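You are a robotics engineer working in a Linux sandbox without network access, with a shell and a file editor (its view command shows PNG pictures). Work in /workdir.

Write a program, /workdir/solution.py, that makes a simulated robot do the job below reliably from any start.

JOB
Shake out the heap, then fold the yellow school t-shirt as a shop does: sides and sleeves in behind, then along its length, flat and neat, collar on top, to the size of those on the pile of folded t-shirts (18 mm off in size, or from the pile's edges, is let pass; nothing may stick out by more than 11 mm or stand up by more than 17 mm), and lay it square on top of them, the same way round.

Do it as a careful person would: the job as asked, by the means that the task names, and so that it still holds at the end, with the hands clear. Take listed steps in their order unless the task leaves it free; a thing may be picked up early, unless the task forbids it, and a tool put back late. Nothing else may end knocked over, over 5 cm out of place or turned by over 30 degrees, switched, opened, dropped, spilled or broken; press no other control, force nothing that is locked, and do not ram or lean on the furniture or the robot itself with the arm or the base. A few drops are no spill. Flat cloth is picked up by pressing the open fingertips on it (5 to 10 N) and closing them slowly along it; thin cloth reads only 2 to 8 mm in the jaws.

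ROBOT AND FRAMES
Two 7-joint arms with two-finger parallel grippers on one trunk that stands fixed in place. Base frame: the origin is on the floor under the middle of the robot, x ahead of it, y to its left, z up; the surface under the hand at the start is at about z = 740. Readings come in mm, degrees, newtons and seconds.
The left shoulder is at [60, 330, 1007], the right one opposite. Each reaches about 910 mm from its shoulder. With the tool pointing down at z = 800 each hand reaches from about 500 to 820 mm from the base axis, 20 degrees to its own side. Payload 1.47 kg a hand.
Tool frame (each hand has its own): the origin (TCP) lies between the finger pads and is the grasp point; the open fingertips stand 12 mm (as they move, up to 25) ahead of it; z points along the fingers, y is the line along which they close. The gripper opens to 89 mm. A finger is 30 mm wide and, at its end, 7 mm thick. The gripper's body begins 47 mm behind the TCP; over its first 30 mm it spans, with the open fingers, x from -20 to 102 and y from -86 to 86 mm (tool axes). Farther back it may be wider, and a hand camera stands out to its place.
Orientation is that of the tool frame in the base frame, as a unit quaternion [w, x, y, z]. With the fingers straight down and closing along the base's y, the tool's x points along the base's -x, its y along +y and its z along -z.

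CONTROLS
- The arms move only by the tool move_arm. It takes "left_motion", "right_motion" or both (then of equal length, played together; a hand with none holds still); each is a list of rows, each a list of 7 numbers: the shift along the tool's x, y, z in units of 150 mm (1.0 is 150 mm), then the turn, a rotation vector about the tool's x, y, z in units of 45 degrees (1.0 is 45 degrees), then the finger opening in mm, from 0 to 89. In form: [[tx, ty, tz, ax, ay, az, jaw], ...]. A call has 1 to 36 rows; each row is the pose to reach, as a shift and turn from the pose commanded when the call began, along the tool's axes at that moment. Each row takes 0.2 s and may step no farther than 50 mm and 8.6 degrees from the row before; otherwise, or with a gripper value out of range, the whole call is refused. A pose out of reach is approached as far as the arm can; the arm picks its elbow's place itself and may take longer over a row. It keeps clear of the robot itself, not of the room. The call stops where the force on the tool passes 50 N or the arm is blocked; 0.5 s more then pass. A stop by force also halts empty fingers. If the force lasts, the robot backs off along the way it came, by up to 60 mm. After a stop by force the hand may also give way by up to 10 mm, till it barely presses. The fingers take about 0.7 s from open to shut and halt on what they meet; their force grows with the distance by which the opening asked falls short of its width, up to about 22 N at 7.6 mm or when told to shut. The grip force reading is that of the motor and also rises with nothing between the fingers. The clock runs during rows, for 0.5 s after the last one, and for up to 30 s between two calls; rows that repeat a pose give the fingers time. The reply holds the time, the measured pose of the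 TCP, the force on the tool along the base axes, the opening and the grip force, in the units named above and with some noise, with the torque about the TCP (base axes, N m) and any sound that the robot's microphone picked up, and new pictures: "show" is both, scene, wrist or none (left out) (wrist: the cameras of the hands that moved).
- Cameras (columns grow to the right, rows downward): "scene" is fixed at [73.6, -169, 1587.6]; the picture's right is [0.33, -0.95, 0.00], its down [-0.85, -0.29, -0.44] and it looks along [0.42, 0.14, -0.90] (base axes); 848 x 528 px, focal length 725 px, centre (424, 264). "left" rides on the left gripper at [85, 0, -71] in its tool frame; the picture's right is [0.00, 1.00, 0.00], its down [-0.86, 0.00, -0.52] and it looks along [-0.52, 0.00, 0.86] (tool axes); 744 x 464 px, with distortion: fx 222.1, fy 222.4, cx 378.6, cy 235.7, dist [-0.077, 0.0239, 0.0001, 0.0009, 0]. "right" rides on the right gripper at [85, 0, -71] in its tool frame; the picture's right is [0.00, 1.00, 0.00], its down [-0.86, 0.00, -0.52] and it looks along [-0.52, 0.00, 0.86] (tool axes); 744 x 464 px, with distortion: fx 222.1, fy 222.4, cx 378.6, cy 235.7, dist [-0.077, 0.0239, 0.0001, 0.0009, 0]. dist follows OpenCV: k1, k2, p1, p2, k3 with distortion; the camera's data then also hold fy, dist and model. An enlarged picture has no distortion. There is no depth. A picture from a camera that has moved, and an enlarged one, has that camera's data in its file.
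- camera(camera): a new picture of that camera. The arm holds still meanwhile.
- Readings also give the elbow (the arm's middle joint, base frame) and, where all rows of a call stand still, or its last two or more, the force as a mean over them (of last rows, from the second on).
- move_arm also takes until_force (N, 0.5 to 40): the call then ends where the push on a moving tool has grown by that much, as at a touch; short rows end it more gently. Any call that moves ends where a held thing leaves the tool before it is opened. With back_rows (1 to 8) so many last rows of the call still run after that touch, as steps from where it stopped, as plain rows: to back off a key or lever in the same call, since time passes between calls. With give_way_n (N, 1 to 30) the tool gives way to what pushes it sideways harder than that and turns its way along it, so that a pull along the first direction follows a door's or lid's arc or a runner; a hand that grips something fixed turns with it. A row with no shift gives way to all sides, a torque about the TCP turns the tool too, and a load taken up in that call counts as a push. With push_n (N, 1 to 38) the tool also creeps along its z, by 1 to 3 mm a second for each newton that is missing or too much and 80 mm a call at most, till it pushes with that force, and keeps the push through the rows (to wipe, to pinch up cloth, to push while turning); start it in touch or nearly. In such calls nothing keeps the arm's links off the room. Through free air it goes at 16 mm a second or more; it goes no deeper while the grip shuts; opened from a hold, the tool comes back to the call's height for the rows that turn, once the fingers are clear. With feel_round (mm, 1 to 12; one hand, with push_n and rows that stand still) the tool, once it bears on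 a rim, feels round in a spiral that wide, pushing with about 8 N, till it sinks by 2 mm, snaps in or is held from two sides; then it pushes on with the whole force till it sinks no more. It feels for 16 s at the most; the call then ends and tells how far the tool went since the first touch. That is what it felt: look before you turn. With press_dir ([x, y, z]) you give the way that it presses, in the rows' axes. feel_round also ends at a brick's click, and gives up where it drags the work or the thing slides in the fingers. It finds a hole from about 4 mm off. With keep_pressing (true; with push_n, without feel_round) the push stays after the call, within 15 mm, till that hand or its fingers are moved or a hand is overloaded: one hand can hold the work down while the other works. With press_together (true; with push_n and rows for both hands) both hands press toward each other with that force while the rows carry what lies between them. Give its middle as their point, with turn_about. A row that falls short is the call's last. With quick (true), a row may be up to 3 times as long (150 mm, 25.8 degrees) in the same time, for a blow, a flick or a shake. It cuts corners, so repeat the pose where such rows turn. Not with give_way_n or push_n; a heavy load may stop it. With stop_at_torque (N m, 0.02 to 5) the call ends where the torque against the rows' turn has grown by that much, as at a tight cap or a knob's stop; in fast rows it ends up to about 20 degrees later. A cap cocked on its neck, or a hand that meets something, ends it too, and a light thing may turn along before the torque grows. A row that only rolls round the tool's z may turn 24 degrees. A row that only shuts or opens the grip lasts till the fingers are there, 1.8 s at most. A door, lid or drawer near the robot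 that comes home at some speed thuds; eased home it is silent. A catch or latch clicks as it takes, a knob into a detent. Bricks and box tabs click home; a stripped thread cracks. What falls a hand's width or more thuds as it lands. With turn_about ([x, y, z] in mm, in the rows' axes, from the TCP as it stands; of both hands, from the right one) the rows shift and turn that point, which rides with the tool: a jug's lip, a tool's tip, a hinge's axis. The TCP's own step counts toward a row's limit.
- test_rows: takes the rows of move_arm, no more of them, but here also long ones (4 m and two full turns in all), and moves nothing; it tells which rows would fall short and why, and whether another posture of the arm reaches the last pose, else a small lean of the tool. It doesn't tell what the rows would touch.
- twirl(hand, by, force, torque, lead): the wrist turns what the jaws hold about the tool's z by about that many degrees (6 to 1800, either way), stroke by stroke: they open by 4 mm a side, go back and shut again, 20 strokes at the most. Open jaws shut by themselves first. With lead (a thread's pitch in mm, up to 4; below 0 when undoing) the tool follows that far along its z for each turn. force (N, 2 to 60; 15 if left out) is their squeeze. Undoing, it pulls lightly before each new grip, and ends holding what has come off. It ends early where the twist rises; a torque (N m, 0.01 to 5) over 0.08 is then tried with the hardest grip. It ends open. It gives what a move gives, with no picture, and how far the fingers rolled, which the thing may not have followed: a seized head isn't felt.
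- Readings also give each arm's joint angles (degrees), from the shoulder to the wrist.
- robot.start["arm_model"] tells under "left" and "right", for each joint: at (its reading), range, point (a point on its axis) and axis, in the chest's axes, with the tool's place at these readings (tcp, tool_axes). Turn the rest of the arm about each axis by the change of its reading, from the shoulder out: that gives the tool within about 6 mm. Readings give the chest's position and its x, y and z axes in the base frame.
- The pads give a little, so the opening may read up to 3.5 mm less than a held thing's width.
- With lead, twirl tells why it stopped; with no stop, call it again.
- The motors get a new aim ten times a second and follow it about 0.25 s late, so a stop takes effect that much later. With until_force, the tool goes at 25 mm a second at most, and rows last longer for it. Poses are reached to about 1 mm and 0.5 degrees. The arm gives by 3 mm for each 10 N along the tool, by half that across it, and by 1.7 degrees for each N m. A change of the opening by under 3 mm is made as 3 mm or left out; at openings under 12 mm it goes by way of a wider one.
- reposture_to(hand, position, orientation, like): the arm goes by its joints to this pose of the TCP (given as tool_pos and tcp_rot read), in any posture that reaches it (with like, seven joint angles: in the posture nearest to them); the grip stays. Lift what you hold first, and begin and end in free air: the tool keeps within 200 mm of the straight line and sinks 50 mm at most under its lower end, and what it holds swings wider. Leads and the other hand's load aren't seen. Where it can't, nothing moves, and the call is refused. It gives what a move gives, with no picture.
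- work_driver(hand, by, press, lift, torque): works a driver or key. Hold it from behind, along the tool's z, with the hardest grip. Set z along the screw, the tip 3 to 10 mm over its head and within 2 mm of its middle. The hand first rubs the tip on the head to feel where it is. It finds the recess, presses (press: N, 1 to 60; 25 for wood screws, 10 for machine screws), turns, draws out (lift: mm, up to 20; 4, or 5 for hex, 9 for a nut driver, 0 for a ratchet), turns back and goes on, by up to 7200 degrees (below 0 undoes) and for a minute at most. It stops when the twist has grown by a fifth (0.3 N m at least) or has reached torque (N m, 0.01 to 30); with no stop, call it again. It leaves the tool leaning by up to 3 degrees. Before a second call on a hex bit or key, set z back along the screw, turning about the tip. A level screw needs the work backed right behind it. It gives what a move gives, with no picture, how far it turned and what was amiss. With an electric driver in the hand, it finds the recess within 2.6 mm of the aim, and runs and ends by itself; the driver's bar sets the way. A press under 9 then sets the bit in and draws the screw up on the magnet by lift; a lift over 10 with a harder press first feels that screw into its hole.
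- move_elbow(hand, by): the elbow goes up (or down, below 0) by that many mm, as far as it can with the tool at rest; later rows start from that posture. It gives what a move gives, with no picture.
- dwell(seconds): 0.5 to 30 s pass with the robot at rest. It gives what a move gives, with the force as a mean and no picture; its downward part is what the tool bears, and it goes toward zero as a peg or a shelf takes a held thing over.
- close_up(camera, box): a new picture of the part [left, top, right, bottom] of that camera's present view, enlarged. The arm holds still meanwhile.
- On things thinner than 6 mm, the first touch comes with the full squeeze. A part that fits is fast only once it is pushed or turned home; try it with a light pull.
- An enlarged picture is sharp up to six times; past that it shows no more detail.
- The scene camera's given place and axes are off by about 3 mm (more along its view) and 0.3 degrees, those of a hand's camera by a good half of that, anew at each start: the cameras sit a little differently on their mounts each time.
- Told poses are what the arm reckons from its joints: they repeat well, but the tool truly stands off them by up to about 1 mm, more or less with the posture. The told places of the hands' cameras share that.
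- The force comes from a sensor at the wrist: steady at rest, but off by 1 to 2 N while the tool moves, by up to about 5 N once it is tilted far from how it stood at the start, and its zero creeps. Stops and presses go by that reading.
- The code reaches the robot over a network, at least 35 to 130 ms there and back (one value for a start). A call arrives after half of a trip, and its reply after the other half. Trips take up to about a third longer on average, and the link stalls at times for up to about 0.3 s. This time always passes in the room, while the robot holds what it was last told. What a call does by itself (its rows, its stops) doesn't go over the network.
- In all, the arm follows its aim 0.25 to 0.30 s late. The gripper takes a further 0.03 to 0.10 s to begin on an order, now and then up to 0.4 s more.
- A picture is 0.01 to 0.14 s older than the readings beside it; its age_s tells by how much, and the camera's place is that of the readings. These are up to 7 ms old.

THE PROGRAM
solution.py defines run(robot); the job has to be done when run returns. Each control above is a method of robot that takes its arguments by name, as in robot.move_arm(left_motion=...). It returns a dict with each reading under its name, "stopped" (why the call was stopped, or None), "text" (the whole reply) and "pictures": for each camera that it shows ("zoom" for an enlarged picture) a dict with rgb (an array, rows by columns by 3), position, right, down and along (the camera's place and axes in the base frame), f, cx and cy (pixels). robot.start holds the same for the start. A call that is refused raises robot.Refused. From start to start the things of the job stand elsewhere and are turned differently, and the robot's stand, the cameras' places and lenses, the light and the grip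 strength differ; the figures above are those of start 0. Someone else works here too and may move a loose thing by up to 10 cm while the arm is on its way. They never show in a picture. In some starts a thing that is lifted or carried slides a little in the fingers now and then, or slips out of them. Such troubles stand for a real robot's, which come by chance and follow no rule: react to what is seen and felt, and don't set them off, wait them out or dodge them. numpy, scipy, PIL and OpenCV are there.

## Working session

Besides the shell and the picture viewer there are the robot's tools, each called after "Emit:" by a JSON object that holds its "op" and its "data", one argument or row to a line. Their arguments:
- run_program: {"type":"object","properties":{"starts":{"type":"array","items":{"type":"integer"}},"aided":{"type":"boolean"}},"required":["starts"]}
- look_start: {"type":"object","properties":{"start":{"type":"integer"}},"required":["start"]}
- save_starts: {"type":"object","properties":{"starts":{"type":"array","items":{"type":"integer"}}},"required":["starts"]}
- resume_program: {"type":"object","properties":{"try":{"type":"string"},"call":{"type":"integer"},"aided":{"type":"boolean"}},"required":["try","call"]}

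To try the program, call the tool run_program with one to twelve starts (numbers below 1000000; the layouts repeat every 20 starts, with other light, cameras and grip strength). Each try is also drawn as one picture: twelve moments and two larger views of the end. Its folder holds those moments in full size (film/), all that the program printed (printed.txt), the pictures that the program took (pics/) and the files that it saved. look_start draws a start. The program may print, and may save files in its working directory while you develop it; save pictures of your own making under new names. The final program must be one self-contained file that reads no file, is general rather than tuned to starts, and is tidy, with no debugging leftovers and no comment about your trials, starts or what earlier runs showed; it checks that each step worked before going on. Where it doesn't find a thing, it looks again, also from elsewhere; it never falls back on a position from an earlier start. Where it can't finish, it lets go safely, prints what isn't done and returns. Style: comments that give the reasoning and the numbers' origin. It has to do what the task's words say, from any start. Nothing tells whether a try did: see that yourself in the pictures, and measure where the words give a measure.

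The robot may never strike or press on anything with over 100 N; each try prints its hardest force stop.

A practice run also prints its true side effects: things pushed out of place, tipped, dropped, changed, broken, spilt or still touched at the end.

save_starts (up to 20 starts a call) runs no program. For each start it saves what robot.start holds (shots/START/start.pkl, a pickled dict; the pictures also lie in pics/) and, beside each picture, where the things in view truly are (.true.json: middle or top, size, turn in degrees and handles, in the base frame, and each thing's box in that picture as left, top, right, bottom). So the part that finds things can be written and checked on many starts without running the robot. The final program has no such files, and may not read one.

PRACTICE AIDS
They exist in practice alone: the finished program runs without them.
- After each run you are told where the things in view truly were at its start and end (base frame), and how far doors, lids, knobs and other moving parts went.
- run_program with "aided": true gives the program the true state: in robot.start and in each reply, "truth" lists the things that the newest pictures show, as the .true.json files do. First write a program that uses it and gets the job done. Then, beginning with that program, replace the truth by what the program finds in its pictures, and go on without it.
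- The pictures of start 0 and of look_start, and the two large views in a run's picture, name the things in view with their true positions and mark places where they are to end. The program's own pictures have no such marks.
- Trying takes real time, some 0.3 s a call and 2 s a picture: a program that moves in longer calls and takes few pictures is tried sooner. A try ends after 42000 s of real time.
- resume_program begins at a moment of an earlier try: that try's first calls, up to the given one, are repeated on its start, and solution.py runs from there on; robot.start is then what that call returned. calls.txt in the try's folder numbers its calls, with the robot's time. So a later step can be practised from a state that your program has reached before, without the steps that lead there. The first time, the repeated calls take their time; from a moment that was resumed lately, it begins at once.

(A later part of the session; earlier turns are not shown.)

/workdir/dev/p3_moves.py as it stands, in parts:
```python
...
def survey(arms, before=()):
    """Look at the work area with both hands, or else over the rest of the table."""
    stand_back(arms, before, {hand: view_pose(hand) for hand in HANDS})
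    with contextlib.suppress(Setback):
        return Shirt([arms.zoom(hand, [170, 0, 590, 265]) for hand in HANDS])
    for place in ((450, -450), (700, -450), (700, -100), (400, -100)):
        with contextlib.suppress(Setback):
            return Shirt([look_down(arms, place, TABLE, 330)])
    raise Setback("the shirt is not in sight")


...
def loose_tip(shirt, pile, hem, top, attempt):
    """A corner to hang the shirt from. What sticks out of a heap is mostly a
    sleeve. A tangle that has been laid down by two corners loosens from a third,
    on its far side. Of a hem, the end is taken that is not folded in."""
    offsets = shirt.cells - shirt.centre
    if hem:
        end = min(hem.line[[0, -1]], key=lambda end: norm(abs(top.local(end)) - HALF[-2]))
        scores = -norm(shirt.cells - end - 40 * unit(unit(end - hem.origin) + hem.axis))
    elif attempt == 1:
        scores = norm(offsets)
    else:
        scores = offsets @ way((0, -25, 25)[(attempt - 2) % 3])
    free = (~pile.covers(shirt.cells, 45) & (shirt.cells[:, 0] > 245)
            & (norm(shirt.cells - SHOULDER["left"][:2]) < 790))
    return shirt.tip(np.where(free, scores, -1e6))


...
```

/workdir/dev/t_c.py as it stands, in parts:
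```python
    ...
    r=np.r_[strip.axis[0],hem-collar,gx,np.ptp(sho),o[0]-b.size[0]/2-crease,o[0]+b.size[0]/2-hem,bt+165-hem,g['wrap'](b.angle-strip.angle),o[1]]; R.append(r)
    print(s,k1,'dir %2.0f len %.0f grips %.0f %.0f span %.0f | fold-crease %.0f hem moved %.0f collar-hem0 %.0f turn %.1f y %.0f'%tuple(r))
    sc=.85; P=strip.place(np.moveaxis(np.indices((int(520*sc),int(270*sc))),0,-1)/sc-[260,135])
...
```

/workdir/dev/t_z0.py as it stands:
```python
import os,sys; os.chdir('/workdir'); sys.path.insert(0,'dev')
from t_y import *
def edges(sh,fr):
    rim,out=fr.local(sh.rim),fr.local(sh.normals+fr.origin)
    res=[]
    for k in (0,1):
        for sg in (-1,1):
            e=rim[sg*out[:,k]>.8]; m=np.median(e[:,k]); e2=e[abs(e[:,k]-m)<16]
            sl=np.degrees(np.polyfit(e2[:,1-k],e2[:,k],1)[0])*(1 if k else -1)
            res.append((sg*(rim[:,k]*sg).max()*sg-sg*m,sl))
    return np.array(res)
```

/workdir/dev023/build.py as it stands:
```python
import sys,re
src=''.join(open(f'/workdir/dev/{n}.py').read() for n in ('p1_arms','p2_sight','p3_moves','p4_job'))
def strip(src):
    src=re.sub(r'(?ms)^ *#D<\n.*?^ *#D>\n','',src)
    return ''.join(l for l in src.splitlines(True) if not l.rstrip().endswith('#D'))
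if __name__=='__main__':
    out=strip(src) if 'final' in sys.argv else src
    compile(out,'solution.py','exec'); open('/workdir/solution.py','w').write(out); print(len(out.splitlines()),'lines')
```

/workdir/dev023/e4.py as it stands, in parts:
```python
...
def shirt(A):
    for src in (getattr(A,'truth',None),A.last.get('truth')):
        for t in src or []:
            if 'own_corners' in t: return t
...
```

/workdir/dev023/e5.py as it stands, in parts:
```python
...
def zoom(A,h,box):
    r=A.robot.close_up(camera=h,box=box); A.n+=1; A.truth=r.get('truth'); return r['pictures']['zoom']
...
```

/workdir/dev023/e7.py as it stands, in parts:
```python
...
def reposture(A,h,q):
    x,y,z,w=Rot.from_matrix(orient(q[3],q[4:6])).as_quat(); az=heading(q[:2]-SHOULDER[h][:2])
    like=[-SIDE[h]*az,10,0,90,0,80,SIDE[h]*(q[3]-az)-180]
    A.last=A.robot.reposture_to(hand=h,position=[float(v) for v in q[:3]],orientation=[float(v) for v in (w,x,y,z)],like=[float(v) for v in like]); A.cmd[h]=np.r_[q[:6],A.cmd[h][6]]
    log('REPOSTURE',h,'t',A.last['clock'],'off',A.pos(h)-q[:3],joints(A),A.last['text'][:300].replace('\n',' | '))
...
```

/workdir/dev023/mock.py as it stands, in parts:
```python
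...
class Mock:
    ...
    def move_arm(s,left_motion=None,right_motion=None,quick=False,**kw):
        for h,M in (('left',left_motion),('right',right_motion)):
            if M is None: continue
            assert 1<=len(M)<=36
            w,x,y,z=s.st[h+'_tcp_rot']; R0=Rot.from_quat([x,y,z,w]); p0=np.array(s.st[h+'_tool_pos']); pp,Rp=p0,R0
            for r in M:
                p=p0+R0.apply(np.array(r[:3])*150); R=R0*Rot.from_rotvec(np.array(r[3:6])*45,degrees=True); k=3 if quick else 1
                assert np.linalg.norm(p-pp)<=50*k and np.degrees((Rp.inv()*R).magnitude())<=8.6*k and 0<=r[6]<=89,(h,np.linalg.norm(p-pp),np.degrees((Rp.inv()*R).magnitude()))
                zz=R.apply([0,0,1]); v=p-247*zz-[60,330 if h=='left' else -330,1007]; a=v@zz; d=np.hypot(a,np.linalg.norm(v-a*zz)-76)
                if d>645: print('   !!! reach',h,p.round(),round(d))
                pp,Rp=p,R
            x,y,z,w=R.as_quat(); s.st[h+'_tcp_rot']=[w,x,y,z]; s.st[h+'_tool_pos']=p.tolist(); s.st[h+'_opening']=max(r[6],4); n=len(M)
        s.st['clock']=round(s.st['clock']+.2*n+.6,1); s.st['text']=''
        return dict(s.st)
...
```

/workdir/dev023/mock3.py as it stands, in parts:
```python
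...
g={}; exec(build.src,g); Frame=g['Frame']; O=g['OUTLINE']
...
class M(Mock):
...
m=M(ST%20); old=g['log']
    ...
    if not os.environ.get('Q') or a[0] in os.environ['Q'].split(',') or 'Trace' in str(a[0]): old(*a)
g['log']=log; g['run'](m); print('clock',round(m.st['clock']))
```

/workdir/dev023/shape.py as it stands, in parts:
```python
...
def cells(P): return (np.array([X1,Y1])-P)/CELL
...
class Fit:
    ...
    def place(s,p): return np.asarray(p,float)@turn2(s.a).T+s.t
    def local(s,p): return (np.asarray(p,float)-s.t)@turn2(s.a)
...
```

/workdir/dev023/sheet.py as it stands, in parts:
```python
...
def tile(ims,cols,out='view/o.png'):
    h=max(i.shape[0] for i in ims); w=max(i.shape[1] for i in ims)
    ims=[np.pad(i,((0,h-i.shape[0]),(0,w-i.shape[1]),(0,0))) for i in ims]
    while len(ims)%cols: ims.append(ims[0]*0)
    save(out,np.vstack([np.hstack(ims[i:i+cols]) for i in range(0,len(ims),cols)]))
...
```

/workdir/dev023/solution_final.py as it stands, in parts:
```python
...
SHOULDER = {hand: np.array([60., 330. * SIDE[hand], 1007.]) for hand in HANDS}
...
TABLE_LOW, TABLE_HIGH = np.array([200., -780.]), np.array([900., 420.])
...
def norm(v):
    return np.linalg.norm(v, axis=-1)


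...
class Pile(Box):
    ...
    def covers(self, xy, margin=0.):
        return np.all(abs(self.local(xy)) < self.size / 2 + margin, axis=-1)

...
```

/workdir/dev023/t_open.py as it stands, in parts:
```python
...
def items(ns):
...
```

```bash
cd /workdir; cat dev/mock.py | head -60; cat > dev/mock4.py <<'E'
import sys,os; os.environ['Q']='x'
src=open('/workdir/dev/mock3.py').read().split("g['log']=log;")[0]; exec(src)
g['log']=lambda *a: print(*[np.round(x,0).tolist() if isinstance(x,np.ndarray) else x for x in a])
P=g['pose']; V=g['view_pose']
cases={'beyond edge':{'left':P('left',(420,490),830,270,0),'right':V('right',430,-150)},
 'both, edge':{'left':P('left',(420,490),830,270,0),'right':P('right',(450,250),770,-200,0)},
 'edge, right open low':{'left':P('left',(420,490),830,270,0),'right':P('right',(450,-30),770,-160,56)},
 'edge, right open near':{'left':P('left',(420,490),830,270,0),'right':P('right',(430,280),770,-180,56)},
 'fetch':{'left':V('left',y=450),'right':P('right',(430,-450),1200,-270,0)},
 'aloft both':{'left':P('left',(470,200),1276,90,0),'right':P('right',(470,-120),1276,-90,0)},
 'aloft left high':{'left':P('left',(440,-80),1380,250,0),'right':V('right',y=-480)},
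 'aloft right only':{'left':P('left',(480,300),1150,270,30),'right':P('right',(480,-220),1150,-270,0)}}
for name,c in cases.items():
    print('==',name); m=M(3); a=g['Arms'](m); a.aim={h:q.copy() for h,q in c.items()}; a.reposture()
    for h in c: m.st[h+'_opening']=6 if c[h][6]==0 else c[h][6]
    a.reply=dict(m.st); g['let_go'](a)
E
python dev/mock4.py | cut -c1-170 | grep -v reposture
```

```text
"""Kinematic dry run: checks row limits, reach and python errors without the simulator."""
import pickle, sys, numpy as np, copy
from scipy.spatial.transform import Rotation as Rot
class Refused(Exception): pass
class Mock:
    Refused=Refused
    def __init__(s,n=0):
        s.start=pickle.load(open(f'/workdir/shots/{n}/start.pkl','rb')); s.st={k:copy.deepcopy(v) for k,v in s.start.items()}
        import json; s.st['truth']=s.start['truth']=json.load(open(f'/workdir/shots/{n}/pics/000_scene.true.json'))['things']
    def move_arm(s,left_motion=None,right_motion=None,quick=False,**kw):
        for h,M in (('left',left_motion),('right',right_motion)):
            if M is None: continue
            assert 1<=len(M)<=36
            w,x,y,z=s.st[h+'_tcp_rot']; R0=Rot.from_quat([x,y,z,w]); p0=np.array(s.st[h+'_tool_pos']); pp,Rp=p0,R0
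            for r in M:
                p=p0+R0.apply(np.array(r[:3])*150); R=R0*Rot.from_rotvec(np.array(r[3:6])*45,degrees=True); k=3 if quick else 1
                assert np.linalg.norm(p-pp)<=50*k and np.degrees((Rp.inv()*R).magnitude())<=8.6*k and 0<=r[6]<=89,(h,np.linalg.norm(p-pp),np.degrees((Rp.inv()*R).magnitude()))
                zz=R.apply([0,0,1]); v=p-247*zz-[60,330 if h=='left' else -330,1007]; a=v@zz; d=np.hypot(a,np.linalg.norm(v-a*zz)-76)
                if d>645: print('   !!! reach',h,p.round(),round(d))
                pp,Rp=p,R
            x,y,z,w=R.as_quat(); s.st[h+'_tcp_rot']=[w,x,y,z]; s.st[h+'_tool_pos']=p.tolist(); s.st[h+'_opening']=max(r[6],4); n=len(M)
        s.st['clock']=round(s.st['clock']+.2*n+.6,1); s.st['text']=''
        return dict(s.st)
    def camera(s,camera): return dict(s.st)
    def close_up(s,camera,box): return dict(s.st,pictures={"zoom":s.st["pictures"][camera]})
if __name__=='__main__':
    g={}; exec(open('/workdir/solution.py').read(),g); g['run'](Mock())
== beyond edge
  #3 rows 18 t 7.2 dt 4.2 real 0 gap 319 
      left [380.0, 40.0, 810.0, 270.0, 0.0, 0.0, 0.0] off [-0.0, -0.0, 0.0] open 6 F [0.0, 0.0, 0.0]
      right [480.0, -360.0, 1120.0, -270.0, 0.0, 12.0, 89.0] off [0.0, 0.0, 0.0] open 89.0 F [0.0, 0.0, 0.0]
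  #4 rows 5 t 8.8 dt 1.6 real 0 gap 324 
      left [380.0, 40.0, 950.0, 270.0, 0.0, 0.0, 50.0] off [-0.0, -0.0, 0.0] open 50.0 F [0.0, 0.0, 0.0]
      right [480.0, -360.0, 1120.0, -270.0, 0.0, 12.0, 50.0] off [0.0, 0.0, 0.0] open 50.0 F [0.0, 0.0, 0.0]
== both, edge
  #3 rows 15 t 6.6 dt 3.6 real 0 gap 123 
      left [380.0, 161.0, 810.0, 270.0, 0.0, 0.0, 0.0] off [-0.0, -0.0, 0.0] open 6 F [0.0, 0.0, 0.0]
      right [380.0, -81.0, 810.0, -270.0, 0.0, 0.0, 0.0] off [-0.0, -0.0, 0.0] open 6 F [0.0, 0.0, 0.0]
  #4 rows 5 t 8.2 dt 1.6 real 0 gap 132 
      left [380.0, 161.0, 950.0, 270.0, 0.0, 0.0, 50.0] off [-0.0, -0.0, 0.0] open 50.0 F [0.0, 0.0, 0.0]
      right [380.0, -81.0, 950.0, -270.0, 0.0, 0.0, 50.0] off [-0.0, -0.0, 0.0] open 50.0 F [0.0, 0.0, 0.0]
== edge, right open low
  #3 rows 21 t 7.8 dt 4.8 real 0 gap 319 
      left [380.0, 40.0, 810.0, 270.0, 0.0, 0.0, 0.0] off [-0.0, -0.0, 0.0] open 6 F [0.0, 0.0, 0.0]
      right [480.0, -360.0, 1120.0, -270.0, 0.0, 12.0, 89.0] off [0.0, -0.0, 0.0] open 89.0 F [0.0, 0.0, 0.0]
  #4 rows 5 t 9.4 dt 1.6 real 0 gap 324 
      left [380.0, 40.0, 950.0, 270.0, 0.0, 0.0, 50.0] off [-0.0, -0.0, 0.0] open 50.0 F [0.0, 0.0, 0.0]
      right [480.0, -360.0, 1120.0, -270.0, 0.0, 12.0, 50.0] off [0.0, -0.0, 0.0] open 50.0 F [0.0, 0.0, 0.0]
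== edge, right open near
  #3 rows 24 t 8.4 dt 5.4 real 0 gap 158 
      left [380.0, 40.0, 810.0, 270.0, 0.0, 0.0, 0.0] off [-0.0, -0.0, 0.0] open 6 F [0.0, 0.0, 0.0]
      right [480.0, -360.0, 1120.0, -270.0, 0.0, 12.0, 89.0] off [0.0, -0.0, 0.0] open 89.0 F [0.0, 0.0, 0.0]
  #4 rows 5 t 10.0 dt 1.6 real 0 gap 324 
      left [380.0, 40.0, 950.0, 270.0, 0.0, 0.0, 50.0] off [-0.0, -0.0, 0.0] open 50.0 F [0.0, 0.0, 0.0]
      right [480.0, -360.0, 1120.0, -270.0, 0.0, 12.0, 50.0] off [0.0, -0.0, 0.0] open 50.0 F [0.0, 0.0, 0.0]
== fetch
  #3 rows 17 t 7.0 dt 4.0 real 0 gap 307 
      left [480.0, 440.0, 1120.0, 270.0, 0.0, -12.0, 89.0] off [0.0, 0.0, 0.0] open 89.0 F [0.0, 0.0, 0.0]
      right [380.0, 40.0, 810.0, -270.0, 0.0, 0.0, 0.0] off [-0.0, 0.0, 0.0] open 6 F [0.0, 0.0, 0.0]
  #4 rows 5 t 8.6 dt 1.6 real 0 gap 298 
      left [480.0, 440.0, 1120.0, 270.0, 0.0, -12.0, 50.0] off [0.0, 0.0, 0.0] open 50.0 F [0.0, 0.0, 0.0]
      right [380.0, 40.0, 950.0, -270.0, 0.0, 0.0, 50.0] off [-0.0, 0.0, 0.0] open 50.0 F [0.0, 0.0, 0.0]
== aloft both
  #3 rows 22 t 8.0 dt 5.0 real 0 gap 87 
      left [380.0, 200.0, 810.0, 270.0, 0.0, 0.0, 0.0] off [0.0, 0.0, 0.0] open 6 F [0.0, 0.0, 0.0]
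      right [380.0, -120.0, 810.0, -270.0, 0.0, 0.0, 0.0] off [0.0, 0.0, 0.0] open 6 F [0.0, 0.0, 0.0]
  #4 rows 5 t 9.6 dt 1.6 real 0 gap 210 
      left [380.0, 200.0, 950.0, 270.0, 0.0, 0.0, 50.0] off [0.0, 0.0, 0.0] open 50.0 F [0.0, 0.0, 0.0]
      right [380.0, -120.0, 950.0, -270.0, 0.0, 0.0, 50.0] off [0.0, 0.0, 0.0] open 50.0 F [0.0, 0.0, 0.0]
== aloft left high
  #3 rows 19 t 7.4 dt 4.4 real 0 gap 246 
      left [380.0, 40.0, 810.0, 270.0, 0.0, 0.0, 0.0] off [-0.0, -0.0, -0.0] open 6 F [0.0, 0.0, 0.0]
      right [480.0, -360.0, 1120.0, -270.0, 0.0, 12.0, 89.0] off [0.0, 0.0, 0.0] open 89.0 F [0.0, 0.0, 0.0]
  #4 rows 5 t 9.0 dt 1.6 real 0 gap 324 
      left [380.0, 40.0, 950.0, 270.0, 0.0, 0.0, 50.0] off [-0.0, -0.0, -0.0] open 50.0 F [0.0, 0.0, 0.0]
      right [480.0, -360.0, 1120.0, -270.0, 0.0, 12.0, 50.0] off [0.0, 0.0, 0.0] open 50.0 F [0.0, 0.0, 0.0]
== aloft right only
  #3 rows 15 t 6.6 dt 3.6 real 0 gap 307 
      left [480.0, 440.0, 1120.0, 270.0, 0.0, -12.0, 89.0] off [0.0, 0.0, 0.0] open 89.0 F [0.0, 0.0, 0.0]
      right [380.0, 40.0, 810.0, -270.0, 0.0, 0.0, 0.0] off [-0.0, 0.0, 0.0] open 6 F [0.0, 0.0, 0.0]
  #4 rows 5 t 8.2 dt 1.6 real 0 gap 298 
      left [480.0, 440.0, 1120.0, 270.0, 0.0, -12.0, 50.0] off [0.0, 0.0, 0.0] open 50.0 F [0.0, 0.0, 0.0]
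      right [380.0, 40.0, 950.0, -270.0, 0.0, 0.0, 50.0] off [-0.0, 0.0, 0.0] open 50.0 F [0.0, 0.0, 0.0]
```

```bash
cd /workdir; python - <<'E'
def sub(f,a,b):
    s=open(f).read(); assert s.count(a)==1,(f,a,s.count(a)); open(f,'w').write(s.replace(a,b))
sub('dev/p3_moves.py','''    free = (~pile.covers(shirt.cells, 45) & (shirt.cells[:, 0] > 245)
            & (norm(shirt.cells - SHOULDER["left"][:2]) < 790))''','''    free = (~pile.covers(shirt.cells, 45) & (norm(shirt.cells - SHOULDER["left"][:2]) < 790)
            & (shirt.cells[:, 0] > 245) & (shirt.cells[:, 1] < TABLE_HIGH[1] - 20))''')
E
python dev/build.py final; for c in 0 1; do CASE=$c ST=3 Q=SETBACK,AGAIN python dev/mock3.py | tail -3; done; awk 'length>100' solution.py | wc -l; grep -n "#D\|log(\|tag(\|peek(" solution.py; python -m py_compile solution.py && echo ok; diff dev023/solution_final.py solution.py; mkdir -p dev024; cp dev/p*.py dev/build.py dev024/; cp solution.py dev024/solution_final.py; md5sum solution.py
```

```text
1344 lines
On the pile of 246 by 218 mm: 241 by 215, off its edges by 11, sticks out by 1, stands up by 3.
Done: the shirt lies folded on the pile.
clock 123
On the pile of 246 by 218 mm: 241 by 215, off its edges by 11, sticks out by 1, stands up by 3.
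Done: the shirt lies folded on the pile.
clock 124
0
330:    return np.log(sample(picture, picture["rgb"].sum(2), z, places) + 20)
341:    logs = np.log(blurred(picture["rgb"].astype("f4"), .8) + 8)
ok
547c547,548
<     as guessed. bulge is how far the rim stands out beyond them at most."""
---
>     as guessed. beyond is how far the rim stands out past each of them: past the
>     rear and right edges in its first row, the front and left in its second."""
561,564c562,566
<             # The two sides are the straightest edges, so they give the angle.
<             sides = [side[abs(side[:, 1] - at[1]) < 14]
<                      for (_, side), at in zip(edges, (low, high))]
<             along, across = np.vstack([side - side.mean(0) for side in sides if len(side)]).T
---
>             # The angle is fitted to all four edges, with the ends turned to lie as sides.
>             lines = [edge[abs(edge[:, k] - at[k]) < 14] @ turn
>                      for pair, at in zip(edges, (low, high))
>                      for k, edge, turn in zip((0, 1), pair, ([[0, 1], [-1, 0]], np.eye(2)))]
>             along, across = np.vstack([line - line.mean(0) for line in lines if len(line)]).T
568c570,571
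<         self.bulge = max((low - rim.min(0)).max(), (rim.max(0) - high).max())
---
>         self.beyond = np.array([low - rim.min(0), rim.max(0) - high])
>         self.outline = np.ptp(rim, axis=0)
620,621c623,624
<         # Measured against a folded shirt's full outline, the blob is 18 by 13 mm
<         # small, and its middle is 3 by 2 mm off.
---
>         # Measured against the box round a folded shirt, its main edges are 18 by 13 mm
>         # small, 3 by 2 mm off the middle and 1.6 degrees askew.
622a626
>         self.angle += 1.6
781a786,800
> def put_down(arms, hands):
>     """Bring the cloth to the middle of the table. It comes down on a slope, since
>     straight down it would make a ball that offers no corner."""
>     span = norm(arms.aim["left"][:2] - arms.aim["right"][:2]) if len(hands) == 2 else 0
> 
>     def at(x, z):
>         return {h: arms.at(h, (x, WORK_Y + SIDE[h] * min(span / 2, 170)), z, OUTWARD[h])
>                 for h in hands}
> 
>     aside = {h: view_pose(h, y=WORK_Y + 400 * SIDE[h]) for h in HANDS if h not in hands}
>     arms.go(leg(aside | {hand: arms.at(hand) for hand in hands}, 90),
>             leg(at(640, max(1050, *(arms.aim[hand][2] for hand in hands))), 90),
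>             leg(at(380, TABLE + 70)))
> 
> 
783c802,803
<     """After a setback: put down on the table what is still held aloft, and rise."""
---
>     """After a setback: open the hands and rise. Cloth that is held aloft or by
>     the table's left edge could fall off the table, so it is put down first."""
785,788c805
<     if any(arms.aim[hand][2] > TABLE + 140 for hand in holding):
<         places = {hand: (480, WORK_Y + 170 * SIDE[hand] * (len(holding) - 1)) for hand in holding}
<         aside = {hand: view_pose(hand, y=WORK_Y + 400 * SIDE[hand])
<                  for hand in HANDS if hand not in holding}
---
>     if any(arms.aim[h][2] > TABLE + 140 or arms.aim[h][1] > TABLE_HIGH[1] - 80 for h in holding):
790,793c807
<             arms.go(leg(aside | {hand: arms.at(hand) for hand in holding}, 90),
<                     leg({h: arms.at(h, xy, max(arms.aim[h][2], 1000), OUTWARD[h])
<                          for h, xy in places.items()}, 90),
<                     leg({h: arms.at(h, xy, TABLE + 90, OUTWARD[h]) for h, xy in places.items()}))
---
>             put_down(arms, holding)
844,845c858,861
<     # Beyond y = 320 the cloth rises to the left hand.
<     grip = tip_grip("right", *shirt.tip(norm(shirt.cells - held) * (shirt.cells[:, 1] < 320)))
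---
>     lying = shirt.cells[:, 1] < 320  # farther on, the cloth rises to the left hand
>     if area(lying) < 2000:  # less than a pinch needs
>         raise Setback("the shirt hangs in a bunch")
>     grip = tip_grip("right", *shirt.tip(norm(shirt.cells - held) * lying))
1023,1024c1039,1040
<     free = (~pile.covers(shirt.cells, 45) & (shirt.cells[:, 0] > 245)
<             & (norm(shirt.cells - SHOULDER["left"][:2]) < 790))
---
>     free = (~pile.covers(shirt.cells, 45) & (norm(shirt.cells - SHOULDER["left"][:2]) < 790)
>             & (shirt.cells[:, 0] > 245) & (shirt.cells[:, 1] < TABLE_HIGH[1] - 20))
1078,1079c1094,1095
<     # A rolled side stands 5 mm beyond its crease at the hem, and 12 at the armpit.
<     creases = {"hem": width / 2 - 5, "sleeve": width / 2 - 12}
---
>     # A rolled side stands 2 mm beyond its crease at the hem, and 12 at the armpit.
>     creases = {"hem": width / 2 - 2, "sleeve": width / 2 - 12}
1113,1114c1129,1134
<     # The collar's tips go just past the hem; towing draws them back level with it.
<     crease = strip.place(((collar + hem + 12) / 2, 0))
---
>     # The collar's tips aim past the hem: the fold's roll takes up 8 mm, and towing
>     # 6 more, or 12 where the bundle need not turn round. The strip is 8 mm shorter
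>     # than the flat shirt; a curled collar looks shorter still, but lands unrolled.
>     overlap = 20 if strip.axis[0] > 0 else 14
>     crease = strip.place((hem - (LENGTH - 8 - overlap) / 2, 0))
>     # The pinches are at the shoulders' ends; the two hands need 132 mm between them.
1117c1137
<              for aside in (shoulders.min() + 19, shoulders.max() - 19)]
---
>              for aside in (min(shoulders.min() + 17, -66), max(shoulders.max() - 17, 66))]
1176,1178c1196,1198
<     # The stiff fold is lifted more than the side, which moves the wheel 6 degrees off
<     # the diagonal, toward the collar; 12 degrees where the bundle has to turn round.
<     trail = heading(own) - (6.3 if bundle.axis[0] > 0 else 11.5)
---
>     # The stiff fold is lifted more than the side, which moves the wheel 7 degrees off
>     # the diagonal, toward the collar; 10 degrees where the bundle has to turn round.
>     trail = heading(own) - (7.3 if bundle.axis[0] > 0 else 10)
1212,1213c1232,1233
< PATS = np.array([(-75, -82), (0, -82), (75, -82), (85, -48), (95, 0), (85, 48),
<                  (75, 82), (0, 82), (-75, 82), (-75, 0), (0, 30), (0, -30)])
---
> PATS = np.array([(-75, -79), (0, -79), (75, -79), (85, -48), (95, 0), (85, 48),
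>                  (75, 79), (0, 79), (-75, 79), (-75, 0), (0, 30), (0, -30)])
1251,1255c1271,1277
< def check_bundle(shirt, bundle, pile):
<     if abs(bundle.size - pile.outline).max() > OFF_LIMIT:
<         raise Setback("the folded shirt measures {:.0f} by {:.0f} mm".format(*bundle.size))
<     if bundle.bulge > STICK_LIMIT:
<         raise Setback(f"a part of the folded shirt sticks out by {bundle.bulge:.0f} mm")
---
> def check_bundle(shirt, bundle, pile, drawn_back=0):
>     """drawn_back is how far the collar is yet to be drawn back by towing."""
>     if abs(bundle.outline - pile.outline).max() > OFF_LIMIT:
>         raise Setback("the folded shirt measures {:.0f} by {:.0f} mm".format(*bundle.outline))
>     bulge = (bundle.beyond - [[0, 0], [drawn_back, 0]]).max()
>     if bulge > STICK_LIMIT:
>         raise Setback(f"a part of the folded shirt sticks out by {bulge:.1f} mm")
1285,1286c1307,1308
<           "out by {:.0f}, stands up by {:.0f}.".format(*pile.outline, *bundle.size, off,
<                                                       bundle.bulge, rise))
---
>           "out by {:.0f}, stands up by {:.0f}.".format(*pile.outline, *bundle.outline, off,
>                                                       bundle.beyond.max(), rise))
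1301c1323
<             shirt, strip = fold_sides(arms, shirt, fit, pile.outline[1])
---
>             shirt, strip = fold_sides(arms, shirt, fit, pile.size[1])
1304c1326
<                 check_bundle(shirt, bundle, pile)
---
>                 check_bundle(shirt, bundle, pile, drawn_back=8)
42742e618cc8b87e08ee88b8355ef964  solution.py
```

Emit:
{"op": "run_program", "data": {
  "starts": [124,125,126,127,128,129,130,131,132,133,135,136]
}}

```text
start 124: the program ran to its end; ended at 327 s after 138 calls; force stops 0; side effects: none; picture: runs/024_start124/film.png
truly, at the start (base frame, mm): yellow school t-shirt middle [401.0, -80.0, 775.0], its own corners (two of the hem, then the upper outer ends) [[482.0, -85.0, 742.0], [406.0, -103.0, 741.0], [384.0, 18.0, 741.0], [462.0, -153.0, 743.0]], the middle of its top edge [310.0, -27.0, 741.0], 17% lying open; folded blue t-shirt middle [375.0, -449.0, 771.0], turned -75.0 degrees; folded green t-shirt middle [382.0, -452.0, 750.0], turned -78.0 degrees
truly, at the end (base frame, mm): yellow school t-shirt middle [367.0, -454.0, 792.0], its own corners (two of the hem, then the upper outer ends) [[475.0, -407.0, 788.0], [490.0, -463.0, 791.0], [361.0, -417.0, 806.0], [325.0, -497.0, 796.0]], the middle of its top edge [473.0, -424.0, 788.0], 28% lying open; folded blue t-shirt middle [375.0, -449.0, 771.0], turned -75.0 degrees; folded green t-shirt middle [382.0, -453.0, 750.0], turned -78.0 degrees
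On the pile of 245 by 216 mm: 240 by 219, off its edges by 9, sticks out by 4, stands up by 13.
Done: the shirt lies folded on the pile.

start 125: the program ran to its end; ended at 346 s after 155 calls; force stops 0; side effects: none; picture: runs/024_start125/film.png
truly, at the start (base frame, mm): yellow school t-shirt middle [420.0, -82.0, 777.0], its own corners (two of the hem, then the upper outer ends) [[432.0, -150.0, 742.0], [402.0, -105.0, 742.0], [410.0, 28.0, 741.0], [483.0, -96.0, 745.0]], the middle of its top edge [427.0, -48.0, 798.0], 16% lying open; folded blue t-shirt middle [394.0, -408.0, 771.0], turned -78.0 degrees; folded green t-shirt middle [401.0, -412.0, 750.0], turned -81.0 degrees
truly, at the end (base frame, mm): yellow school t-shirt middle [374.0, -411.0, 792.0], its own corners (two of the hem, then the upper outer ends) [[488.0, -348.0, 791.0], [481.0, -403.0, 787.0], [394.0, -350.0, 800.0], [348.0, -432.0, 794.0]], the middle of its top edge [479.0, -390.0, 787.0], 29% lying open; folded blue t-shirt middle [394.0, -408.0, 771.0], turned -78.0 degrees; folded green t-shirt middle [401.0, -412.0, 750.0], turned -81.0 degrees
On the pile of 244 by 216 mm: 249 by 232, off its edges by 14, sticks out by 11, stands up by 9.
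Beginning again: a part of the folded shirt sticks out by 11.5 mm
On the pile of 244 by 215 mm: 249 by 222, off its edges by 8, sticks out by 9, stands up by 14.
Done: the shirt lies folded on the pile.

start 126: the program ran to its end; ended at 203 s after 94 calls; force stops 0; side effects: none; picture: runs/024_start126/film.png
truly, at the start (base frame, mm): yellow school t-shirt middle [419.0, -60.0, 775.0], its own corners (two of the hem, then the upper outer ends) [[338.0, -55.0, 742.0], [414.0, -37.0, 741.0], [436.0, -158.0, 741.0], [358.0, 13.0, 743.0]], the middle of its top edge [510.0, -113.0, 741.0], 17% lying open; folded blue t-shirt middle [515.0, -426.0, 771.0], turned -62.0 degrees; folded green t-shirt middle [523.0, -427.0, 750.0], turned -64.0 degrees
truly, at the end (base frame, mm): yellow school t-shirt middle [516.0, -433.0, 791.0], its own corners (two of the hem, then the upper outer ends) [[600.0, -354.0, 790.0], [629.0, -400.0, 791.0], [489.0, -389.0, 789.0], [549.0, -483.0, 795.0]], the middle of its top edge [624.0, -390.0, 791.0], 28% lying open; folded blue t-shirt middle [515.0, -426.0, 771.0], turned -62.0 degrees; folded green t-shirt middle [523.0, -428.0, 750.0], turned -64.0 degrees
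On the pile of 242 by 215 mm: 243 by 217, off its edges by 11, sticks out by 7, stands up by 8.
Done: the shirt lies folded on the pile.

start 127: the program ran to its end; ended at 240 s after 100 calls; force stops 0; side effects: none; picture: runs/024_start127/film.png
truly, at the start (base frame, mm): yellow school t-shirt middle [420.0, -82.0, 777.0], its own corners (two of the hem, then the upper outer ends) [[432.0, -150.0, 742.0], [402.0, -105.0, 742.0], [410.0, 28.0, 741.0], [483.0, -96.0, 745.0]], the middle of its top edge [427.0, -48.0, 798.0], 16% lying open; folded blue t-shirt middle [515.0, -463.0, 771.0], turned -82.0 degrees; folded green t-shirt middle [522.0, -468.0, 750.0], turned -85.0 degrees
truly, at the end (base frame, mm): yellow school t-shirt middle [505.0, -467.0, 792.0], its own corners (two of the hem, then the upper outer ends) [[616.0, -424.0, 793.0], [623.0, -492.0, 794.0], [499.0, -502.0, 797.0], [493.0, -502.0, 786.0]], the middle of its top edge [622.0, -457.0, 789.0], 28% lying open; folded blue t-shirt middle [515.0, -463.0, 771.0], turned -82.0 degrees; folded green t-shirt middle [522.0, -468.0, 750.0], turned -85.0 degrees
On the pile of 245 by 216 mm: 241 by 221, off its edges by 7, sticks out by 5, stands up by 10.
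Done: the shirt lies folded on the pile.

start 128: the program ran to its end; ended at 207 s after 92 calls; force stops 0; side effects: none; picture: runs/024_start128/film.png
truly, at the start (base frame, mm): yellow school t-shirt middle [400.0, -58.0, 777.0], its own corners (two of the hem, then the upper outer ends) [[388.0, 10.0, 742.0], [418.0, -35.0, 742.0], [410.0, -168.0, 741.0], [337.0, -44.0, 745.0]], the middle of its top edge [393.0, -92.0, 798.0], 16% lying open; folded blue t-shirt middle [455.0, -431.0, 771.0], turned -69.0 degrees
truly, at the end (base frame, mm): yellow school t-shirt middle [437.0, -435.0, 792.0], its own corners (two of the hem, then the upper outer ends) [[535.0, -349.0, 791.0], [565.0, -422.0, 791.0], [399.0, -411.0, 786.0], [446.0, -403.0, 791.0]], the middle of its top edge [543.0, -380.0, 788.0], 30% lying open; folded blue t-shirt middle [455.0, -431.0, 771.0], turned -69.0 degrees; folded green t-shirt middle [463.0, -434.0, 750.0], turned -72.0 degrees
On the pile of 242 by 214 mm: 247 by 219, off its edges by 8, sticks out by 6, stands up by 8.
Done: the shirt lies folded on the pile.

start 129: the program ran to its end; ended at 200 s after 92 calls; force stops 1, the hardest at 53 N; side effects: none; picture: runs/024_start129/film.png
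truly, at the start (base frame, mm): yellow school t-shirt middle [420.0, -82.0, 777.0], its own corners (two of the hem, then the upper outer ends) [[432.0, -150.0, 742.0], [402.0, -105.0, 742.0], [410.0, 28.0, 741.0], [483.0, -96.0, 745.0]], the middle of its top edge [427.0, -48.0, 798.0], 16% lying open; folded blue t-shirt middle [431.0, -466.0, 771.0], turned -113.0 degrees; folded green t-shirt middle [434.0, -474.0, 750.0], turned -116.0 degrees
truly, at the end (base frame, mm): yellow school t-shirt middle [420.0, -461.0, 792.0], its own corners (two of the hem, then the upper outer ends) [[544.0, -480.0, 792.0], [516.0, -541.0, 793.0], [424.0, -413.0, 786.0], [453.0, -449.0, 790.0]], the middle of its top edge [531.0, -497.0, 798.0], 29% lying open; folded blue t-shirt middle [431.0, -466.0, 771.0], turned -113.0 degrees; folded green t-shirt middle [434.0, -474.0, 750.0], turned -116.0 degrees
On the pile of 246 by 216 mm: 256 by 221, off its edges by 12, sticks out by 10, stands up by 9.
Done: the shirt lies folded on the pile.

start 130: the program ran to its end; ended at 204 s after 89 calls; force stops 0; side effects: none; picture: runs/024_start130/film.png
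truly, at the start (base frame, mm): yellow school t-shirt middle [420.0, -82.0, 777.0], its own corners (two of the hem, then the upper outer ends) [[432.0, -150.0, 742.0], [402.0, -105.0, 742.0], [410.0, 28.0, 741.0], [483.0, -96.0, 745.0]], the middle of its top edge [427.0, -48.0, 798.0], 16% lying open; folded blue t-shirt middle [409.0, -531.0, 771.0], turned -101.0 degrees; folded green t-shirt middle [414.0, -537.0, 750.0], turned -104.0 degrees
truly, at the end (base frame, mm): yellow school t-shirt middle [396.0, -534.0, 791.0], its own corners (two of the hem, then the upper outer ends) [[509.0, -530.0, 788.0], [491.0, -599.0, 791.0], [407.0, -489.0, 793.0], [391.0, -579.0, 790.0]], the middle of its top edge [517.0, -563.0, 788.0], 28% lying open; folded blue t-shirt middle [409.0, -531.0, 771.0], turned -101.0 degrees; folded green t-shirt middle [414.0, -537.0, 750.0], turned -104.0 degrees
On the pile of 245 by 216 mm: 248 by 222, off its edges by 11, sticks out by 10, stands up by 8.
Done: the shirt lies folded on the pile.

start 131: the program ran to its end; ended at 207 s after 87 calls; force stops 0; side effects: none; picture: runs/024_start131/film.png
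truly, at the start (base frame, mm): yellow school t-shirt middle [420.0, -82.0, 777.0], its own corners (two of the hem, then the upper outer ends) [[432.0, -150.0, 742.0], [402.0, -105.0, 742.0], [410.0, 28.0, 741.0], [483.0, -96.0, 745.0]], the middle of its top edge [427.0, -48.0, 798.0], 16% lying open; folded blue t-shirt middle [419.0, -447.0, 771.0], turned -83.0 degrees; folded green t-shirt middle [425.0, -452.0, 750.0], turned -86.0 degrees
truly, at the end (base frame, mm): yellow school t-shirt middle [400.0, -443.0, 792.0], its own corners (two of the hem, then the upper outer ends) [[514.0, -393.0, 787.0], [526.0, -455.0, 790.0], [399.0, -389.0, 794.0], [366.0, -470.0, 787.0]], the middle of its top edge [520.0, -421.0, 786.0], 29% lying open; folded blue t-shirt middle [418.0, -448.0, 771.0], turned -83.0 degrees; folded green t-shirt middle [425.0, -452.0, 750.0], turned -86.0 degrees
Opening the shirt: the cloth is not in the fingers
On the pile of 245 by 217 mm: 248 by 228, off its edges by 13, sticks out by 8, stands up by 9.
Done: the shirt lies folded on the pile.

start 132: the program ran to its end; ended at 190 s after 81 calls; force stops 0; side effects: none; picture: runs/024_start132/film.png
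truly, at the start (base frame, mm): yellow school t-shirt middle [420.0, -82.0, 777.0], its own corners (two of the hem, then the upper outer ends) [[432.0, -150.0, 742.0], [402.0, -105.0, 742.0], [410.0, 28.0, 741.0], [483.0, -96.0, 745.0]], the middle of its top edge [427.0, -48.0, 798.0], 16% lying open; folded blue t-shirt middle [412.0, -448.0, 771.0], turned -77.0 degrees; folded green t-shirt middle [419.0, -452.0, 750.0], turned -79.0 degrees
truly, at the end (base frame, mm): yellow school t-shirt middle [402.0, -456.0, 793.0], its own corners (two of the hem, then the upper outer ends) [[504.0, -387.0, 791.0], [523.0, -458.0, 792.0], [389.0, -406.0, 793.0], [371.0, -466.0, 792.0]], the middle of its top edge [518.0, -429.0, 788.0], 29% lying open; folded blue t-shirt middle [412.0, -448.0, 771.0], turned -77.0 degrees; folded green t-shirt middle [419.0, -452.0, 750.0], turned -79.0 degrees
On the pile of 244 by 216 mm: 240 by 227, off its edges by 7, sticks out by 6, stands up by 11.
Done: the shirt lies folded on the pile.

start 133: the program ran to its end; ended at 271 s after 119 calls; force stops 0; side effects: none; picture: runs/024_start133/film.png
truly, at the start (base frame, mm): yellow school t-shirt middle [401.0, -80.0, 775.0], its own corners (two of the hem, then the upper outer ends) [[482.0, -85.0, 742.0], [406.0, -103.0, 741.0], [384.0, 18.0, 741.0], [462.0, -153.0, 743.0]], the middle of its top edge [310.0, -27.0, 741.0], 17% lying open; folded blue t-shirt middle [423.0, -424.0, 771.0], turned -58.0 degrees; folded green t-shirt middle [431.0, -425.0, 750.0], turned -61.0 degrees
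truly, at the end (base frame, mm): yellow school t-shirt middle [397.0, -434.0, 792.0], its own corners (two of the hem, then the upper outer ends) [[482.0, -342.0, 791.0], [501.0, -383.0, 787.0], [338.0, -446.0, 788.0], [428.0, -463.0, 797.0]], the middle of its top edge [502.0, -364.0, 790.0], 28% lying open; folded blue t-shirt middle [423.0, -424.0, 771.0], turned -58.0 degrees; folded green t-shirt middle [431.0, -425.0, 750.0], turned -61.0 degrees
On the pile of 244 by 216 mm: 247 by 218, off its edges by 14, sticks out by 6, stands up by 13.
Done: the shirt lies folded on the pile.

start 135: the program ran to its end; ended at 271 s after 122 calls; force stops 0; side effects: none; picture: runs/024_start135/film.png
truly, at the start (base frame, mm): yellow school t-shirt middle [401.0, -80.0, 775.0], its own corners (two of the hem, then the upper outer ends) [[482.0, -85.0, 742.0], [406.0, -103.0, 741.0], [384.0, 18.0, 741.0], [462.0, -153.0, 743.0]], the middle of its top edge [310.0, -27.0, 741.0], 17% lying open; folded blue t-shirt middle [422.0, -434.0, 771.0], turned -94.0 degrees; folded green t-shirt middle [428.0, -440.0, 750.0], turned -96.0 degrees
truly, at the end (base frame, mm): yellow school t-shirt middle [409.0, -435.0, 792.0], its own corners (two of the hem, then the upper outer ends) [[517.0, -415.0, 794.0], [522.0, -467.0, 790.0], [397.0, -394.0, 786.0], [418.0, -485.0, 795.0]], the middle of its top edge [528.0, -446.0, 791.0], 29% lying open; folded blue t-shirt middle [422.0, -434.0, 771.0], turned -94.0 degrees; folded green t-shirt middle [428.0, -440.0, 750.0], turned -96.0 degrees
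On the pile of 245 by 217 mm: 244 by 225, off its edges by 10, sticks out by 5, stands up by 8.
Done: the shirt lies folded on the pile.

start 136: the program ran to its end; ended at 192 s after 82 calls; force stops 0; side effects: none; picture: runs/024_start136/film.png
truly, at the start (base frame, mm): yellow school t-shirt middle [420.0, -82.0, 777.0], its own corners (two of the hem, then the upper outer ends) [[432.0, -150.0, 742.0], [402.0, -105.0, 742.0], [410.0, 28.0, 741.0], [483.0, -96.0, 745.0]], the middle of its top edge [427.0, -48.0, 798.0], 16% lying open; folded blue t-shirt middle [451.0, -461.0, 771.0], turned -116.0 degrees; folded green t-shirt middle [454.0, -469.0, 750.0], turned -118.0 degrees
truly, at the end (base frame, mm): yellow school t-shirt middle [447.0, -461.0, 792.0], its own corners (two of the hem, then the upper outer ends) [[559.0, -501.0, 784.0], [519.0, -549.0, 791.0], [456.0, -487.0, 795.0], [414.0, -490.0, 787.0]], the middle of its top edge [549.0, -522.0, 786.0], 28% lying open; folded blue t-shirt middle [449.0, -463.0, 771.0], turned -116.0 degrees; folded green t-shirt middle [454.0, -469.0, 750.0], turned -118.0 degrees
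On the pile of 244 by 214 mm: 241 by 217, off its edges by 11, sticks out by 5, stands up by 7.
Done: the shirt lies folded on the pile.
```

```bash
cd /workdir; cat > dev/t_f.py <<'E'
import os,sys; os.chdir('/workdir'); sys.path.insert(0,'dev')
from t_z0 import *
T={124:(375,-449,-75,367,-454,473,-424),125:(394,-408,-78,374,-411,479,-390),126:(515,-426,-62,516,-433,624,-390),127:(515,-463,-82,505,-467,622,-457),128:(455,-431,-69,437,-435,543,-380),129:(431,-466,-113,420,-461,531,-497),130:(409,-531,-101,396,-534,517,-563),131:(418,-448,-83,400,-443,520,-421),132:(412,-448,-77,402,-456,518,-429),133:(423,-424,-58,397,-434,502,-364),135:(422,-434,-94,409,-435,528,-446),136:(449,-463,-116,447,-461,549,-522)}
ims=[]
for s,t in T.items():
    f=sorted(glob.glob(f'runs/024_start{s}/pics/*zoom.png'))[-2]; p=pic(f); fr=g['Frame'](t[:2],t[2]+90)
    sh=g['Shirt']([p],792); b=g['Box'](sh,fr.angle); rim=fr.local(sh.rim)
    print(s,os.path.basename(f),'out of true edges: fold,right',-rim.min(0)-[122,107.5],'collar,left',rim.max(0)-[122,107.5],'mid',fr.local(b.origin),'turn %.1f'%g['wrap'](b.angle-fr.angle),'main',b.size,'beyond',b.beyond.ravel(),'true centroid',fr.local(np.array(t[3:5])),'neck',fr.local(np.array(t[5:7])))
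    sc=1.65; P=fr.place(-(np.moveaxis(np.indices((int(300*sc),int(280*sc))),0,-1)/sc-[150,140]))
    im=np.ascontiguousarray(g['sample'](p,p['rgb'],792,P).astype('u1')); px=lambda q:(int((140-q[1])*sc),int((150-q[0])*sc))
    cv2.rectangle(im,px([122,107.5]),px([-122,-107.5]),(255,0,0),1); cv2.putText(im,str(s),(2,14),0,.55,(255,255,255)); ims.append(im)
tile(ims,4)
E
python dev/t_f.py; grep -i -n "stop\|force" runs/024_start129/calls.txt runs/024_start131/calls.txt | head; cat runs/024_start129/calls.txt | tr '\n' ';'; ls runs/024_start129/pics | grep png | tr '\n' ' '
```

```text
124 169_zoom.png out of true edges: fold,right [0.1 3. ] collar,left [ 3.8 -0.1] mid [ 2.5 -2.9] turn -2.6 main [234.1 212.4] beyond [3.7 3.9 2.2 3.1] true centroid [-9.  -2.8] neck [101.1  -1.2]
125 189_zoom.png out of true edges: fold,right [8.3 1.9] collar,left [-3.8  6.2] mid [-5.1  4.1] turn 1.4 main [241.7 206.3] beyond [2.4 9.2 4.8 6.8] true centroid [-20.2   1.2] neck [86.9 -0.1]
126 117_zoom.png out of true edges: fold,right [-3.3  0.8] collar,left [6.5 0.6] mid [ 5.5 -1.2] turn -2.3 main [230.  210.5] beyond [6.6 2.9 6.6 3.2] true centroid [-2.4 -6.7] neck [113.1 -19.4]
127 127_zoom.png out of true edges: fold,right [1.1 8.2] collar,left [-3.8 -3.3] mid [-3.2 -7. ] turn -0.7 main [233.1 213.5] beyond [2.8 3.2 5.3 4.3] true centroid [-10.5  -2.6] neck [106.8  -8.9]
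128 115_zoom.png out of true edges: fold,right [6.4 0.7] collar,left [-6.9  7.1] mid [-7.2  4.7] turn 1.6 main [237.7 212.5] beyond [3.  3.8 6.3 3.1] true centroid [-18.2   2.7] neck [100.4  16.1]
129 115_zoom.png out of true edges: fold,right [3.3 2.3] collar,left [5.9 5.4] mid [-0.4  1.9] turn 1.1 main [240.8 208.5] beyond [5.8 5.8 9.7 6.5] true centroid [-12.1   0.3] neck [104.2  10.5]
130 112_zoom.png out of true edges: fold,right [ 6.  11.7] collar,left [-1.8 -4.4] mid [-5.9 -7.7] turn -1.0 main [234.5 215.4] beyond [3.9 4.3 9.8 2.7] true centroid [-12.2  -5.4] neck [112.1 -10.8]
131 110_zoom.png out of true edges: fold,right [7.9 3. ] collar,left [-0.5 11.7] mid [-1.8  4.5] turn 2.8 main [243.1 215. ] beyond [2.6 4.5 2.2 8.3] true centroid [-17.3   7.2] neck [104.5  14.4]
132 103_zoom.png out of true edges: fold,right [-5.1 10.9] collar,left [1.5 0.8] mid [ 2.1 -4.2] turn 1.8 main [232.9 216.2] beyond [3.9 5.  3.  5.7] true centroid [-11.5  -5.5] neck [107.6  -5.3]
133 147_zoom.png out of true edges: fold,right [15.1  1. ] collar,left [-12.8   6.3] mid [-14.5   5.7] turn 3.3 main [240.1 209. ] beyond [5.  6.1 1.9 2.6] true centroid [-27.3   5.3] neck [98.8  9. ]
135 150_zoom.png out of true edges: fold,right [1.2 7.8] collar,left [-1.4  3.5] mid [-2.9 -0.2] turn 1.7 main [233.8 217.7] beyond [5.  3.7 5.3 3.1] true centroid [-12.9  -1.9] neck [106.6  -4.6]
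136 104_zoom.png out of true edges: fold,right [-1.   2.6] collar,left [11.5  0.3] mid [ 4.8 -2.5] turn -5.1 main [232.2 207.3] beyond [3.6 4.8 5.2 5.4] true centroid [-2.7  0.9] neck [115.7  -9.2]
1 5.2 s reposture_to;2 10.6 s reposture_to;3 11.9 s move_arm;4 12.0 s close_up;5 14.2 s move_arm;6 14.3 s close_up;7 14.3 s close_up;8 17.1 s move_arm;9 19.1 s move_arm;10 25.9 s move_arm;11 26.0 s close_up;12 27.8 s move_arm;13 30.3 s move_arm;14 32.0 s move_arm;15 35.2 s move_arm;16 39.8 s move_arm;17 41.3 s move_arm;18 42.1 s reposture_to;19 42.9 s reposture_to;20 42.9 s close_up;21 43.0 s close_up;22 45.8 s move_arm;23 47.8 s move_arm;24 55.4 s move_arm;25 55.4 s close_up;26 57.1 s move_arm;27 59.1 s move_arm;28 61.5 s move_arm;29 64.9 s move_arm;30 69.5 s move_arm;31 71.0 s move_arm;32 72.0 s reposture_to;33 72.8 s reposture_to;34 72.8 s close_up;35 72.9 s close_up;36 75.9 s move_arm;37 79.0 s move_arm;38 85.6 s move_arm;39 89.2 s move_arm;40 89.3 s close_up;41 89.4 s close_up;42 92.1 s move_arm;43 93.5 s move_arm;44 94.8 s move_arm;45 103.1 s move_arm;46 106.2 s move_arm;47 107.6 s reposture_to;48 108.9 s reposture_to;49 108.9 s close_up;50 109.0 s close_up;51 112.7 s move_arm;52 115.8 s move_arm;53 117.5 s move_arm;54 121.0 s move_arm;55 123.3 s move_arm;56 125.1 s move_arm;57 128.3 s move_arm;58 128.4 s close_up;59 128.4 s close_up;60 130.8 s move_arm;61 133.6 s move_arm;62 135.6 s move_arm;63 139.0 s move_arm;64 141.3 s move_arm;65 143.4 s move_arm;66 146.5 s move_arm;67 146.6 s close_up;68 146.7 s close_up;69 148.6 s move_arm;70 151.5 s move_arm;71 153.2 s move_arm;72 154.8 s move_arm;73 156.5 s move_arm;74 158.2 s move_arm;75 159.5 s move_arm;76 161.3 s move_arm;77 163.9 s move_arm;78 167.3 s move_arm;79 168.5 s reposture_to;80 169.4 s reposture_to;81 169.5 s close_up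;82 171.3 s move_arm;83 171.4 s close_up;84 173.3 s reposture_to;85 174.7 s move_arm;86 177.1 s move_arm;87 183.1 s move_arm;88 191.2 s move_arm;89 198.7 s move_arm;90 198.8 s close_up;91 200.4 s move_arm;92 200.5 s close_up;000_left.png 000_right.png 000_scene.png 006_zoom.png 008_zoom.png 009_zoom.png 015_zoom.png 026_zoom.png 027_zoom.png 033_zoom.png 044_zoom.png 045_zoom.png 052_zoom.png 053_zoom.png 064_zoom.png 065_zoom.png 075_zoom.png 076_zoom.png 087_zoom.png 088_zoom.png 103_zoom.png 105_zoom.png 115_zoom.png 117_zoom.png 
```

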